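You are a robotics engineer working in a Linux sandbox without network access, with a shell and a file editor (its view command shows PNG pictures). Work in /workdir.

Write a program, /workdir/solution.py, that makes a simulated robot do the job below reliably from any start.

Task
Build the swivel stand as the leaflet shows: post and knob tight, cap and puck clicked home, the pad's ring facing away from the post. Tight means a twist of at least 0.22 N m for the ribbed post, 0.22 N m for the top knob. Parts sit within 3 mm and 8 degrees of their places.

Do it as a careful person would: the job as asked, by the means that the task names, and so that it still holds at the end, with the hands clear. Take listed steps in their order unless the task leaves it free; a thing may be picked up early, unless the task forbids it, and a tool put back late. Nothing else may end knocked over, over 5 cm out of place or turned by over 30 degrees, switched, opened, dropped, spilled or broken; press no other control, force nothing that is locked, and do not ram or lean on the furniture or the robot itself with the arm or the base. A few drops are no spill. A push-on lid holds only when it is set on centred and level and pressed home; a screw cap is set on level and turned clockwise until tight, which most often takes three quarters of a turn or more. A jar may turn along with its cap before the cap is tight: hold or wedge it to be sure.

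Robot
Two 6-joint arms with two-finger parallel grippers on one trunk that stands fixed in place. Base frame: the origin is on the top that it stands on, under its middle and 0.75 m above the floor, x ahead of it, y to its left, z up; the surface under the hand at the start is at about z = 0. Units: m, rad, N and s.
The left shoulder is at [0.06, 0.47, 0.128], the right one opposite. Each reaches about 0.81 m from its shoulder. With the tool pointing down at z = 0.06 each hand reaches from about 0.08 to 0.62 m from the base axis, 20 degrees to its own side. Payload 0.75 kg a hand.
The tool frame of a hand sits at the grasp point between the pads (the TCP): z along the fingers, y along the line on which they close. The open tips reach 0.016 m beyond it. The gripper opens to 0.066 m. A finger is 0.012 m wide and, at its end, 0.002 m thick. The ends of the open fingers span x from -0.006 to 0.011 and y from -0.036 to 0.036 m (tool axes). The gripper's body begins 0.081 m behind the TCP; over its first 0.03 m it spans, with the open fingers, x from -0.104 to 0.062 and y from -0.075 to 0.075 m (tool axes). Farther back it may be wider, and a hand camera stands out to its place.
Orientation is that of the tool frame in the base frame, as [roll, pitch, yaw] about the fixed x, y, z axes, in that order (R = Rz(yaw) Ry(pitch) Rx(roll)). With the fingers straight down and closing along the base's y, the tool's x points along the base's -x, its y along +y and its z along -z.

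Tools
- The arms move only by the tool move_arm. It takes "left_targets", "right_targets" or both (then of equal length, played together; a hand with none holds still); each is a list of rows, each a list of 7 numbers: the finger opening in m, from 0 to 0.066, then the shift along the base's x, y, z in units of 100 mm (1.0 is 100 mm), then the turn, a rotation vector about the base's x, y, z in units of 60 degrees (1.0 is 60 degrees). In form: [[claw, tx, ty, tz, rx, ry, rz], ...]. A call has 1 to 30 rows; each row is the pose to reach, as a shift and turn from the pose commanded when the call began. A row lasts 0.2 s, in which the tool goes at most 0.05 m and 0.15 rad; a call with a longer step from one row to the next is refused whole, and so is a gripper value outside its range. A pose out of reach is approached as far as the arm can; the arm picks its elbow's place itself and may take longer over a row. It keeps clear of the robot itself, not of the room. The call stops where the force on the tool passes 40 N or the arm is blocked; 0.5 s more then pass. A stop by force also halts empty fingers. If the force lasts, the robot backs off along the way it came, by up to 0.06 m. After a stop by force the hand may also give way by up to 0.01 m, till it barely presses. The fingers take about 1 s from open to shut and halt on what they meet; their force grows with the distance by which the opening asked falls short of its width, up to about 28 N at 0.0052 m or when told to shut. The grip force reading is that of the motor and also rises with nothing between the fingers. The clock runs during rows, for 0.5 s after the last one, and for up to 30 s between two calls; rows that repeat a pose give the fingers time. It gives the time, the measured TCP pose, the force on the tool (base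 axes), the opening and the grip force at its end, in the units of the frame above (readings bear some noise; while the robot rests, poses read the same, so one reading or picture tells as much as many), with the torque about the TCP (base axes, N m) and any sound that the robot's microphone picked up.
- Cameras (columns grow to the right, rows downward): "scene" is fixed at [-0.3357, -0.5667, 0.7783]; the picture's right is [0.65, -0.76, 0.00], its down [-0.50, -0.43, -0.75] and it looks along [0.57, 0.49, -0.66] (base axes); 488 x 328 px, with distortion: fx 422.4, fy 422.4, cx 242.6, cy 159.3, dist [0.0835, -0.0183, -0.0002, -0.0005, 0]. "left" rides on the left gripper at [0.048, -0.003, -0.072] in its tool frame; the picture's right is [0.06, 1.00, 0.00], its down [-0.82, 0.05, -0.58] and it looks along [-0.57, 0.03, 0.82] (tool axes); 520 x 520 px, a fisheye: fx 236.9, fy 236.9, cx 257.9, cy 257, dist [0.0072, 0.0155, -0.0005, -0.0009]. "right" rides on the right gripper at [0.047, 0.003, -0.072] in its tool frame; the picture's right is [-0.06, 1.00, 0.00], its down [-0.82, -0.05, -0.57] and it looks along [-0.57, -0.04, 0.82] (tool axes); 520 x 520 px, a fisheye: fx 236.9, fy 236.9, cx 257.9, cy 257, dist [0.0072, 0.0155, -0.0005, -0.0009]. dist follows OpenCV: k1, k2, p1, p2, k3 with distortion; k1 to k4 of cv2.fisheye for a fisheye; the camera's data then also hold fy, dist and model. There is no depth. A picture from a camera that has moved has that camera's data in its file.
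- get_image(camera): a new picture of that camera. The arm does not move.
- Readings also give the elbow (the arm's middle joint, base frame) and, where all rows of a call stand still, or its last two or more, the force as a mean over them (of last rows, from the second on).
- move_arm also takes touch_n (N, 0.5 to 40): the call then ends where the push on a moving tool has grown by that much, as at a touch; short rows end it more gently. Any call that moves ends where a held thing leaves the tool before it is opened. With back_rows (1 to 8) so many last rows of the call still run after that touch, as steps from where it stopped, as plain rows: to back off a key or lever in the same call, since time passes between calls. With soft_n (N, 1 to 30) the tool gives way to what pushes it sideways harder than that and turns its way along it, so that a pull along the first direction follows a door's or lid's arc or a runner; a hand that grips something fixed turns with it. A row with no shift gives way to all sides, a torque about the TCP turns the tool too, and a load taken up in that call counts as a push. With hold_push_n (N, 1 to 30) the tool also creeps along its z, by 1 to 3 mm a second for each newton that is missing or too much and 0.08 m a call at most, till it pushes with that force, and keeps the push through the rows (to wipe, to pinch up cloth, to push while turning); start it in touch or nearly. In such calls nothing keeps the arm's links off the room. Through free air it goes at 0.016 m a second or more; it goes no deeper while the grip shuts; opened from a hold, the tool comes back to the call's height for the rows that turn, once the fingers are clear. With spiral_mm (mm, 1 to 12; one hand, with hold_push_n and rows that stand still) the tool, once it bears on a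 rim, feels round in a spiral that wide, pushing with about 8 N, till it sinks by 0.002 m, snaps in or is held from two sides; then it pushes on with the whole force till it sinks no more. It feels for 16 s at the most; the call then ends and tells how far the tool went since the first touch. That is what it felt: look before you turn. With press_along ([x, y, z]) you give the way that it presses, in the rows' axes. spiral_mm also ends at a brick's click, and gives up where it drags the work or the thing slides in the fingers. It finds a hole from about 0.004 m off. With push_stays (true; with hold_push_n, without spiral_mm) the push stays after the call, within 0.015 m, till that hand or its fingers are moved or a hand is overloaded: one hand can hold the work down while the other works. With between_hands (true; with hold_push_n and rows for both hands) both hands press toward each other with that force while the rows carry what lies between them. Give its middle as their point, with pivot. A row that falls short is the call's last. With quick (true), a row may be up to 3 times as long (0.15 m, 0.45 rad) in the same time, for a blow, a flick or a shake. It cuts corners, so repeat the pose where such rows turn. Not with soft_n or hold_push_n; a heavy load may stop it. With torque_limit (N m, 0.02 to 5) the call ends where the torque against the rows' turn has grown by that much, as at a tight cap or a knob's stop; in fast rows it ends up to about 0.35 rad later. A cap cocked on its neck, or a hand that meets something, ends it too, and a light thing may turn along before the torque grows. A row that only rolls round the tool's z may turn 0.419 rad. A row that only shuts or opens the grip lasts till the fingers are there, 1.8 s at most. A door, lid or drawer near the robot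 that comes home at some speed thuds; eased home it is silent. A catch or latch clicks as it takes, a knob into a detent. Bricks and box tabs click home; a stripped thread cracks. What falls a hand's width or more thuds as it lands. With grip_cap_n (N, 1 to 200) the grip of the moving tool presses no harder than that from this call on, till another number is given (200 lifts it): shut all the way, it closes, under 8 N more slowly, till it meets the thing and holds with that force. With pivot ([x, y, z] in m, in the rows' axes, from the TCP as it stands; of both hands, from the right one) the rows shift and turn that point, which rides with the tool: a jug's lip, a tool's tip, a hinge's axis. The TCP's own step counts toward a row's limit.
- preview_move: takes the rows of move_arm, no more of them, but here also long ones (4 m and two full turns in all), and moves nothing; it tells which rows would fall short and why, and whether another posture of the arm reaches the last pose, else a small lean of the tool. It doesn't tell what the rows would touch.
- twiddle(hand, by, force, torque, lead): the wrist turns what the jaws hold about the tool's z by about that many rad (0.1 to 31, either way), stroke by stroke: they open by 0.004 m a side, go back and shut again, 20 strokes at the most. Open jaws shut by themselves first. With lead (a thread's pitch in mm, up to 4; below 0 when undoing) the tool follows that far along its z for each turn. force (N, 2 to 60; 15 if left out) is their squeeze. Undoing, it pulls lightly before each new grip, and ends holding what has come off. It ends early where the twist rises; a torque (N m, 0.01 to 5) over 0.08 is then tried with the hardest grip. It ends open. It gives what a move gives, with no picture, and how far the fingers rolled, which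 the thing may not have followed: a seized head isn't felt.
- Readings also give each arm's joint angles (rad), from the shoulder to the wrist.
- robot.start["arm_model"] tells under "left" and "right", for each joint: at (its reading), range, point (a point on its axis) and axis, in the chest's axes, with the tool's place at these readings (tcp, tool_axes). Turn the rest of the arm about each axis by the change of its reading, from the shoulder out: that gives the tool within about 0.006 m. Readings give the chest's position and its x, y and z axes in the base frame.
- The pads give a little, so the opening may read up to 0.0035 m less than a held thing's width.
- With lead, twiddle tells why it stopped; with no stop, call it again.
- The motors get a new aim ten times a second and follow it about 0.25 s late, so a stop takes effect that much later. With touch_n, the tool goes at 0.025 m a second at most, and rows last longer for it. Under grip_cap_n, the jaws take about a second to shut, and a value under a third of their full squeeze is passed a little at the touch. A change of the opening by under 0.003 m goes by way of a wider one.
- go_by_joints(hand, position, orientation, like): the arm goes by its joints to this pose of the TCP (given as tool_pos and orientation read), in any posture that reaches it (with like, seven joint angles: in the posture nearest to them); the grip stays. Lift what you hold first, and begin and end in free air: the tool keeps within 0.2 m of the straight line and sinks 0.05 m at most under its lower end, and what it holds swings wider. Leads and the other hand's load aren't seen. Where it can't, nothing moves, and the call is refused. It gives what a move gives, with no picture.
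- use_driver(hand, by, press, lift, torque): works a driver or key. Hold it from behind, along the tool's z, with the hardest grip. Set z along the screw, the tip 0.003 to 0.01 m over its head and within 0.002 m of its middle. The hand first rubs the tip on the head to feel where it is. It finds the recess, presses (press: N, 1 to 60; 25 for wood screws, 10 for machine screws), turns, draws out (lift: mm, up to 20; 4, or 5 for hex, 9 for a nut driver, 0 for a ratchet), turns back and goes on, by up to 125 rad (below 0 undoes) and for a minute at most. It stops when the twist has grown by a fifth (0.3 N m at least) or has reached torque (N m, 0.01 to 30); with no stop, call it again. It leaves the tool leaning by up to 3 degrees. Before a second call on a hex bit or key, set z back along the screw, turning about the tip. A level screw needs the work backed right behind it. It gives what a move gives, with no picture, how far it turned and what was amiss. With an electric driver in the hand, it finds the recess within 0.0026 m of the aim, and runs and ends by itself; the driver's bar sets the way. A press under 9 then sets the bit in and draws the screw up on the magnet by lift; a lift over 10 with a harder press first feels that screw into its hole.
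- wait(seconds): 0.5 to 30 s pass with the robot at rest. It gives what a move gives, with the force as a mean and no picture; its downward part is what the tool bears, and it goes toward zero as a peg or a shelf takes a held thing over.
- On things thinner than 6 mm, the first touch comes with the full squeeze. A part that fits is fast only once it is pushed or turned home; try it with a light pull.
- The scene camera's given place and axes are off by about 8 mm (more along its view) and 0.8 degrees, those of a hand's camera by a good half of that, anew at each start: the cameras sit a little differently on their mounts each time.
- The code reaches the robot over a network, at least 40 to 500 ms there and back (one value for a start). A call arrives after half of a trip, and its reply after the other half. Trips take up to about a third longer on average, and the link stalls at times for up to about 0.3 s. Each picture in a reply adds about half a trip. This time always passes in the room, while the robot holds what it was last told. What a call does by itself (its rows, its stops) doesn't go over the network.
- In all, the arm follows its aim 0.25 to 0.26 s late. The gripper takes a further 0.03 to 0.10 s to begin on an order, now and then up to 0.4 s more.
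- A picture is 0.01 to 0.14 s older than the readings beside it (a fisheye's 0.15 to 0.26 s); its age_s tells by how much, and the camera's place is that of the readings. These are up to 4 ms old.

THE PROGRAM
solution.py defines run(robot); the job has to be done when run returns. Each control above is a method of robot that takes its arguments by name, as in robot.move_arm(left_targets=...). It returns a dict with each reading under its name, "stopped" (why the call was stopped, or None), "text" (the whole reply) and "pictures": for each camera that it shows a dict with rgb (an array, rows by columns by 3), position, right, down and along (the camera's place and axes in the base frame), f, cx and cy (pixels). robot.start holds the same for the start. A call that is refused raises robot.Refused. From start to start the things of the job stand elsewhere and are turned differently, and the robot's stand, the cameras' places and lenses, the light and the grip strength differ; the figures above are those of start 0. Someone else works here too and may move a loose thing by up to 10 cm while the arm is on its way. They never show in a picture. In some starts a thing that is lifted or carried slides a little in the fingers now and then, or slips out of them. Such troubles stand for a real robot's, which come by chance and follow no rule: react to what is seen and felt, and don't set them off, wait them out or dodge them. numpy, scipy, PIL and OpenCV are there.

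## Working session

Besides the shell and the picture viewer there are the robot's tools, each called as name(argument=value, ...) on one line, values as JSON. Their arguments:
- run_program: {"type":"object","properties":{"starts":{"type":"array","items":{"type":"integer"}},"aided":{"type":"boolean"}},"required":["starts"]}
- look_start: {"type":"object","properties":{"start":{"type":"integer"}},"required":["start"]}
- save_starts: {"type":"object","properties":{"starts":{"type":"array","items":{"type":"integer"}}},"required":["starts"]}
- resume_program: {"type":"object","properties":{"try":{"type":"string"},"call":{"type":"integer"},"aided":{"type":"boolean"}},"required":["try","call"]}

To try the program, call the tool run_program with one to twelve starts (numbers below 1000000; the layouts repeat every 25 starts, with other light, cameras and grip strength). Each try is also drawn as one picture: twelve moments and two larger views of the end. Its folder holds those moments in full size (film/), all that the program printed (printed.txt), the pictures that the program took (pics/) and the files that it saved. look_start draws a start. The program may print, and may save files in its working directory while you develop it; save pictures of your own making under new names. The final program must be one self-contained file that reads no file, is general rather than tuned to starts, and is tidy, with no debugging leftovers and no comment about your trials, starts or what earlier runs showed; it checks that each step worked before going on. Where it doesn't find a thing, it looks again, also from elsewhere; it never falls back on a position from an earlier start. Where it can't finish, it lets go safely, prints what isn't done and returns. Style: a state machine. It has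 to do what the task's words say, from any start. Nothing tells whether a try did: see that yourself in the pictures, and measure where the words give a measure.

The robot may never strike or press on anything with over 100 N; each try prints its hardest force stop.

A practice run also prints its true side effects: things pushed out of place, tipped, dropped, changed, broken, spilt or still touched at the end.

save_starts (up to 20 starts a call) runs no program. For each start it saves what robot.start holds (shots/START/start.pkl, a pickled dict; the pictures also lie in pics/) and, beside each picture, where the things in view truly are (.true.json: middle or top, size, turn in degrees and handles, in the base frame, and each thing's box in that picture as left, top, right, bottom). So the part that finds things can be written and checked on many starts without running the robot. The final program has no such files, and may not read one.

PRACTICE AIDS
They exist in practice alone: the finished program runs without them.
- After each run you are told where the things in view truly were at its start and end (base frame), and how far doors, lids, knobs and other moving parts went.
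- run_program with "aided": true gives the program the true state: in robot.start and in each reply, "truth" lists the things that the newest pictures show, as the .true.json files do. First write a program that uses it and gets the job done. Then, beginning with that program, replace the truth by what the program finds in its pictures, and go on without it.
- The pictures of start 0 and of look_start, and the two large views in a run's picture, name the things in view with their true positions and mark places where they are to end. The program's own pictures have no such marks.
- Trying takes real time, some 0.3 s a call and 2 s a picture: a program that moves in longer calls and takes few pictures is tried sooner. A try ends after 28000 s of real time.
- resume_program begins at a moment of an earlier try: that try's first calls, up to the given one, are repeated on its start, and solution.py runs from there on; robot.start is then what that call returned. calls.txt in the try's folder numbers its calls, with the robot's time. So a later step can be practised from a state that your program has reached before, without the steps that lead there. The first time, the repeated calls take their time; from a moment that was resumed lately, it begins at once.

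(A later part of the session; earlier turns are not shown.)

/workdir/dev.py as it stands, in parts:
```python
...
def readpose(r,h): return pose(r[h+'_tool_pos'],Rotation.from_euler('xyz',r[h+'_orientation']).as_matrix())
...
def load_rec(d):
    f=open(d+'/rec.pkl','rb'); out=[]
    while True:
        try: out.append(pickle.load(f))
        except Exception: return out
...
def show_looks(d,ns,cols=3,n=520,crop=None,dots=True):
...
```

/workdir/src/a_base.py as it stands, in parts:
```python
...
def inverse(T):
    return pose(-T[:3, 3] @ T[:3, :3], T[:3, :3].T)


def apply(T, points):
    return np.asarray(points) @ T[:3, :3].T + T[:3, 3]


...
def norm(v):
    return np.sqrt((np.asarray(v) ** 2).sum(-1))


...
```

```bash
cd /workdir && cat runs/012_start0/notes.txt | sed 's/ w 0.0[0-9]* / /; s/plate (\[[^]]*\]/plate/' | cut -c1-200
```

```text
[183] start roll 0.082 defl -7.644 p [172.42 154.08  87.65] F [-3.2, 5.8, 25.8] tz -0.16 post ([0.051, 0.136], 0.0, 0) plate, -30.0)
[184] press 10 roll 0.083 defl 2.293 p [172.01 154.29  87.84] F [0.4, -0.4, 13.6] tz -0.03 post ([0.051, 0.136], 0.0, 0) plate, -30.0)
[185] roll roll 2.462 defl 8.212 p [171.45 155.14  87.22] F [-1.2, 0.7, 15.0] tz 0.08 post ([0.05, 0.136], -136.0, 0) plate, -30.0)
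[186] press 0 roll 2.461 defl 3.484 p [171.45 155.13  87.33] F [0.5, -2.0, 0.1] tz 0.0 post ([0.05, 0.136], -136.0, 0) plate, -30.0)
[187] open roll 2.464 defl 0.298 p [171.43 155.27  87.3 ] F [0.9, -2.1, 0.9] tz -0.01 post ([0.05, 0.136], -136.0, 0) plate, -30.0)
[189] back roll -2.333 defl -2.779 p [171.65 155.64  87.14] F [0.4, 0.6, -0.5] tz -0.05 post ([0.05, 0.136], -136.0, 0) plate, -30.0)
[190] shut roll -2.341 defl 5.596 p [172.36 155.71  87.38] F [1.5, -0.5, -0.3] tz -0.02 post ([0.05, 0.136], -136.0, 0) plate, -30.0)
[191] press 10 roll -2.34 defl 1.724 p [172.36 155.71  87.18] F [-0.5, 0.7, 13.2] tz 0.0 post ([0.05, 0.136], -136.0, 0) plate, -30.0)
[192] roll roll 2.468 defl 2.003 p [171.23 155.47  85.9 ] F [-1.6, -0.6, 10.1] tz 0.07 post ([0.049, 0.135], -52.0, 0) plate, -30.0)
[193] press 0 roll 2.468 defl 2.583 p [171.33 155.47  86.1 ] F [-1.1, 2.3, -0.2] tz 0.08 post ([0.049, 0.135], -52.0, 0) plate, -30.0)
[194] open roll 2.468 defl 2.861 p [171.23 155.47  86.1 ] F [-1.4, 1.1, -0.3] tz 0.04 post ([0.049, 0.135], -52.0, 0) plate, -30.0)
[196] back roll -2.318 defl -11.214 p [172.12 156.09  86.12] F [-0.6, -1.3, -0.4] tz -0.07 post ([0.049, 0.135], -52.0, 0) plate, -30.0)
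[197] shut roll -2.319 defl -9.88 p [172.42 155.99  86.22] F [0.3, 0.0, -0.3] tz -0.15 post ([0.049, 0.135], -52.0, 0) plate, -30.0)
[198] press 10 roll -2.324 defl 7.778 p [172.41 155.99  86.01] F [-0.4, -1.8, 10.4] tz 0.08 post ([0.049, 0.135], -51.0, 0) plate, -30.0)
[199] roll roll 2.46 defl 10.156 p [171.22 155.79  84.81] F [-2.7, -0.2, 11.9] tz 0.11 post ([0.048, 0.134], 34.0, 0) plate, -30.0)
[200] press 0 roll 2.459 defl 3.26 p [171.25 155.79  84.91] F [-1.3, 1.6, -0.2] tz 0.09 post ([0.048, 0.134], 34.0, 0) plate, -30.0)
[201] open roll 2.459 defl 3.378 p [171.25 155.69  84.91] F [-1.3, 0.1, 0.4] tz 0.08 post ([0.048, 0.134], 34.0, 0) plate, -30.0)
[203] back roll -2.328 defl -9.425 p [172.38 155.18  84.91] F [0.5, -0.5, -0.8] tz -0.07 post ([0.048, 0.134], 34.0, 0) plate, -30.0)
[204] shut roll -2.336 defl -1.563 p [172.21 155.57  84.93] F [-1.1, -2.0, -0.5] tz -0.09 post ([0.048, 0.134], 34.0, 0) plate, -30.0)
[205] press 10 roll -2.336 defl 2.734 p [172.2  155.57  84.73] F [-0.6, 0.7, 13.0] tz 0.0 post ([0.048, 0.134], 34.0, 0) plate, -30.0)
[206] roll roll -2.142 defl 9.102 p [172.23 155.55  84.76] F [-1.8, -1.8, 13.9] tz 0.13 post ([0.048, 0.134], 23.0, 0) plate, -30.0)
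[207] roll roll -1.941 defl 7.64 p [172.21 155.55  84.65] F [-1.2, -0.2, 13.5] tz 0.04 post ([0.048, 0.134], 12.0, 0) plate, -30.0)
[208] roll roll -1.734 defl 1.014 p [172.29 155.57  84.62] F [1.6, -4.0, 13.6] tz 0.06 post ([0.048, 0.134], 0.0, 0) plate, -30.0)
[209] roll roll -1.544 defl 10.571 p [172.29 155.56  84.53] F [-0.5, -1.7, 16.6] tz 0.09 post ([0.048, 0.134], -11.0, 0) plate, -30.0)
[210] roll roll -1.35 defl 17.341 p [172.3  155.53  84.56] F [0.3, -0.2, 10.8] tz 0.17 post ([0.048, 0.134], -22.0, 0) plate, -30.0)
[211] roll roll -1.14 defl 6.519 p [172.29 155.55  84.44] F [-1.2, -0.6, 13.4] tz 0.06 post ([0.048, 0.134], -34.0, 0) plate, -30.0)
[212] roll roll -0.946 defl 12.716 p [172.3  155.54  84.45] F [0.6, -1.6, 13.5] tz 0.13 post ([0.048, 0.134], -45.0, 0) plate, -30.0)
[213] roll roll -0.742 defl 9.093 p [172.28 155.24  84.24] F [0.7, -1.3, 13.7] tz 0.08 post ([0.048, 0.134], -57.0, 0) plate, -30.0)
[214] roll roll -0.545 defl 11.979 p [172.29 155.35  84.24] F [-0.8, -2.7, 14.6] tz 0.06 post ([0.048, 0.134], -68.0, 0) plate, -30.0)
[215] roll roll -0.343 defl 9.745 p [172.28 155.35  84.13] F [-0.7, -0.9, 13.4] tz 0.03 post ([0.048, 0.134], -80.0, 0) plate, -30.0)
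[216] roll roll -0.135 defl 2.471 p [172.28 155.36  84.12] F [-1.7, 0.2, 13.6] tz 0.09 post ([0.048, 0.133], -91.0, 0) plate, -30.0)
[217] roll roll 0.061 defl 6.288 p [172.27 155.35  84.03] F [-0.5, 0.4, 13.7] tz 0.04 post ([0.048, 0.133], -103.0, 0) plate, -30.0)
[218] roll roll 0.261 defl 6.236 p [172.27 155.35  83.93] F [0.1, -2.1, 14.4] tz 0.05 post ([0.048, 0.133], -114.0, 0) plate, -30.0)
[219] roll roll 0.464 defl 3.002 p [172.28 155.35  83.93] F [-1.1, -1.4, 14.6] tz 0.06 post ([0.048, 0.133], -126.0, 0) plate, -30.0)
[220] roll roll 0.659 defl 8.213 p [172.28 155.35  83.84] F [-1.9, 2.2, 11.0] tz 0.12 post ([0.048, 0.133], -137.0, 0) plate, -30.0)
[221] roll roll 0.866 defl 1.095 p [172.27 155.36  83.72] F [-2.5, 1.3, 11.2] tz 0.1 post ([0.048, 0.133], -149.0, 0) plate, -30.0)
[222] roll roll 1.063 defl 3.933 p [172.19 155.58  83.72] F [-1.0, -2.0, 11.5] tz 0.05 post ([0.048, 0.133], -160.0, 0) plate, -30.0)
[223] roll roll 1.264 defl 2.69 p [172.19 155.57  83.73] F [-1.5, -1.6, 12.4] tz 0.03 post ([0.048, 0.133], -171.0, 0) plate, -30.0)
[224] roll roll 1.455 defl 11.825 p [172.18 155.56  83.63] F [-0.2, -2.1, 11.2] tz 0.06 post ([0.048, 0.133], 178.0, 0) plate, -30.0)
[225] roll roll 1.666 defl 1.481 p [172.18 155.67  83.63] F [0.9, -2.8, 12.0] tz 0.08 post ([0.048, 0.133], 166.0, 0) plate, -30.0)
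[226] roll roll 1.867 defl 0.316 p [172.18 155.68  83.52] F [0.6, -1.0, 15.2] tz 0.09 post ([0.047, 0.133], 154.0, 0) plate, -30.0)
[227] roll roll 2.061 defl 5.909 p [172.18 155.68  83.52] F [0.8, -2.3, 12.0] tz 0.08 post ([0.047, 0.133], 143.0, 0) plate, -30.0)
[228] roll roll 2.258 defl 8.514 p [172.18 155.77  83.43] F [0.1, -1.5, 12.0] tz 0.12 post ([0.047, 0.133], 132.0, 0) plate, -30.0)
[229] roll roll 2.46 defl 6.904 p [172.2  155.87  83.44] F [-0.1, -2.8, 12.0] tz 0.04 post ([0.047, 0.133], 120.0, 0) plate, -30.0)
[230] press 0 roll 2.46 defl 2.828 p [172.2  155.87  83.54] F [-1.3, 0.2, 2.4] tz 0.12 post ([0.047, 0.133], 120.0, 0) plate, -30.0)
[231] open roll 2.464 defl -0.621 p [172.57 155.77  83.53] F [-0.7, 0.4, 0.6] tz 0.06 post ([0.047, 0.133], 120.0, 0) plate, -30.0)
[233] back roll -2.33 defl -7.336 p [172.69 156.27  83.36] F [0.3, -0.1, 0.4] tz -0.08 post ([0.047, 0.133], 120.0, 0) plate, -30.0)
[234] shut roll -2.342 defl 4.835 p [172.4  156.28  83.35] F [0.0, 0.7, -0.2] tz -0.09 post ([0.047, 0.133], 121.0, 0) plate, -30.0)
[235] press 10 roll -2.341 defl 1.966 p [172.7  156.28  83.35] F [1.2, -1.8, 13.5] tz -0.09 post ([0.047, 0.133], 121.0, 0) plate, -30.0)
[236] roll roll -2.152 defl 12.565 p [172.8  156.16  83.27] F [-0.3, -1.0, 14.0] tz 0.08 post ([0.047, 0.133], 110.0, 0) plate, -30.0)
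[237] roll roll -1.95 defl 10.799 p [172.9  156.16  83.27] F [-0.3, -0.6, 12.4] tz 0.08 post ([0.047, 0.133], 98.0, 0) plate, -30.0)
[238] roll roll -1.749 defl 10.11 p [172.99 156.05  83.18] F [-1.3, -0.7, 11.1] tz 0.11 post ([0.047, 0.133], 87.0, 0) plate, -30.0)
[239] roll roll -1.542 defl 2.554 p [173.07 155.95  83.16] F [-1.5, -0.2, 12.4] tz 0.03 post ([0.047, 0.133], 75.0, 0) plate, -30.0)
[240] roll roll -1.35 defl 10.668 p [173.08 155.85  83.07] F [-1.2, 0.3, 12.1] tz 0.08 post ([0.047, 0.133], 64.0, 0) plate, -30.0)
[241] roll roll -1.149 defl 10.063 p [173.06 155.76  83.05] F [-1.2, 1.3, 13.4] tz 0.12 post ([0.047, 0.133], 52.0, 0) plate, -30.0)
[242] roll roll -0.949 defl 9.537 p [172.97 155.65  82.96] F [-1.2, 1.0, 11.4] tz 0.07 post ([0.047, 0.133], 41.0, 0) plate, -30.0)
[243] roll roll -0.752 defl 12.41 p [172.97 155.56  82.96] F [-1.0, 0.2, 13.2] tz 0.14 post ([0.047, 0.133], 30.0, 0) plate, -30.0)
[244] roll roll -0.553 defl 13.995 p [172.87 155.55  82.86] F [0.6, -3.1, 12.8] tz 0.08 post ([0.047, 0.133], 18.0, 0) plate, -30.0)
[245] roll roll -0.351 defl 12.096 p [172.89 155.43  82.78] F [0.0, -2.9, 13.3] tz 0.12 post ([0.047, 0.133], 6.0, 0) plate, -30.0)
[246] roll roll -0.157 defl 17.659 p [172.76 155.45  82.75] F [-0.6, -1.4, 12.3] tz 0.25 post ([0.047, 0.133], -4.0, 0) plate, -30.0)
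[247] roll roll 0.031 defl 29.672 p [172.72 155.4   82.6 ] F [0.8, -5.6, 12.4] tz 0.59 post ([0.047, 0.133], -15.0, 0) plate, -30.0)
[248] press 10 roll 0.034 defl -0.089 p [172.73 155.39  82.61] F [0.6, -1.2, 13.7] tz -0.03 post ([0.047, 0.133], -15.0, 0) plate, -30.0)
[249] tight roll 0.051 defl 22.862 p [172.69 155.48  82.4 ] F [-1.5, -2.4, 13.3] tz 0.49 post ([0.047, 0.133], -15.0, 0) plate, -30.0)
[250] tight roll 0.09 defl 23.899 p [172.52 155.68  82.11] F [-1.0, -1.6, 11.2] tz 0.45 post ([0.047, 0.133], -15.0, 0) plate, -30.0)
[251] tight roll 0.133 defl 21.352 p [172.49 155.81  81.79] F [-1.3, -0.2, 12.4] tz 0.48 post ([0.047, 0.133], -15.0, 0) plate, -30.0)
[252] tight roll 0.171 defl 23.434 p [172.49 155.82  81.58] F [-1.3, -2.8, 14.5] tz 0.58 post ([0.047, 0.133], -16.0, 0) plate, -31.0)
[253] tight roll 0.21 defl 23.763 p [172.79 155.71  81.59] F [-0.8, -2.7, 14.5] tz 0.57 post ([0.047, 0.133], -17.0, 0) plate, -31.0)
[254] tight roll 0.247 defl 26.622 p [172.79 155.82  81.48] F [-1.6, -2.7, 13.0] tz 0.64 post ([0.047, 0.133], -18.0, 0) plate, -31.0)
[255] tight roll 0.282 defl 32.461 p [172.78 155.94  81.37] F [-1.1, -0.6, 11.9] tz 0.67 post ([0.047, 0.133], -19.0, 0) plate, -31.0)
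[256] tight roll 0.323 defl 30.84 p [172.78 156.13  81.28] F [-2.1, -1.6, 11.9] tz 0.72 post ([0.047, 0.133], -21.0, 0) plate, -32.0)
[257] press 20 roll 0.327 defl -1.423 p [172.78 156.23  81.08] F [-2.3, -1.4, 27.8] tz 0.01 post ([0.047, 0.132], -21.0, 0) plate, -32.0)
[258] tight roll 0.345 defl 20.831 p [172.56 156.26  80.75] F [-0.7, -3.7, 29.6] tz 0.42 post ([0.047, 0.132], -21.0, 0) plate, -32.0)
[259] tight roll 0.38 defl 25.636 p [172.33 156.33  79.96] F [0.1, -2.9, 26.6] tz 0.34 post ([0.047, 0.132], -21.0, 0) plate, -32.0)
[260] tight roll 0.426 defl 19.825 p [172.63 156.55  79.06] F [-0.7, -2.6, 22.9] tz 0.42 post ([0.047, 0.132], -21.0, 0) plate, -32.0)
[261] tight roll 0.464 defl 21.93 p [172.6  156.77  78.55] F [-0.6, -5.2, 24.1] tz 0.39 post ([0.047, 0.132], -22.0, 0) plate, -32.0)
[262] tight roll 0.511 defl 15.308 p [172.4  157.16  78.06] F [-0.5, -2.6, 22.5] tz 0.38 post ([0.047, 0.132], -22.0, 0) plate, -32.0)
[263] tight roll 0.544 defl 22.107 p [172.53 157.35  77.69] F [-0.3, -2.8, 21.2] tz 0.39 post ([0.047, 0.132], -22.0, 0) plate, -32.0)
[264] tight roll 0.591 defl 15.298 p [172.81 157.58  77.07] F [-0.7, -3.4, 19.1] tz 0.42 post ([0.047, 0.132], -22.0, 0) plate, -33.0)
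[265] tight roll 0.626 defl 20.238 p [172.91 157.81  76.96] F [-1.3, -1.3, 19.2] tz 0.55 post ([0.047, 0.132], -22.0, 0) plate, -33.0)
[266]       TEXT stopped in row 3 (left hand): the force on the tool passed its limit at 43 N (the readings are from after the stop); the commanded pose is now the measured one
```

```bash
cd /workdir && export OPENBLAS_NUM_THREADS=1 && python -c "
from dev import *
show_looks('runs/010_start0',[114,116,124],3,420,crop=(260,290,100),dots=True); a=cv2.imread('tmp/a.png')
show_looks('runs/010_start0',[134,136,174],3,420,crop=(260,260,240),dots=True); b=cv2.imread('tmp/a.png')
cv2.imwrite('tmp/a.png',np.vstack([a,b]))
L=load_rec('runs/010_start0')
for k,name,kw,r in L[111:125]+L[131:145]:
    T=readpose(r,'left'); nm='steel slug' if k<126 else 'base cover'
    t=min((t for t in r['truth'] if t['name']==nm),key=lambda t:norm(t['centre']-T[:3,3]))
    print(k,name,apply(inverse(T),t['centre'])*1e3,t['tilt'],r.get('left_grip_width'))
"
```

```text
111 move_arm [ 1.92  1.65 18.69] 0 0.0465
112 move_arm [ 3.51  2.01 18.91] 0 0.0267
113 move_arm [ 4.01  2.69 18.37] 0 0.0267Traceback (most recent call last):
  File "<string>", line 8, in <module>
    T=readpose(r,'left'); nm='steel slug' if k<126 else 'base cover'
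  File "/workdir/dev.py", line 4, in readpose
    def readpose(r,h): return pose(r[h+'_tool_pos'],Rotation.from_euler('xyz',r[h+'_orientation']).as_matrix())
                                   ~^^^^^^^^^^^^^^^
KeyError: 'left_tool_pos'
```

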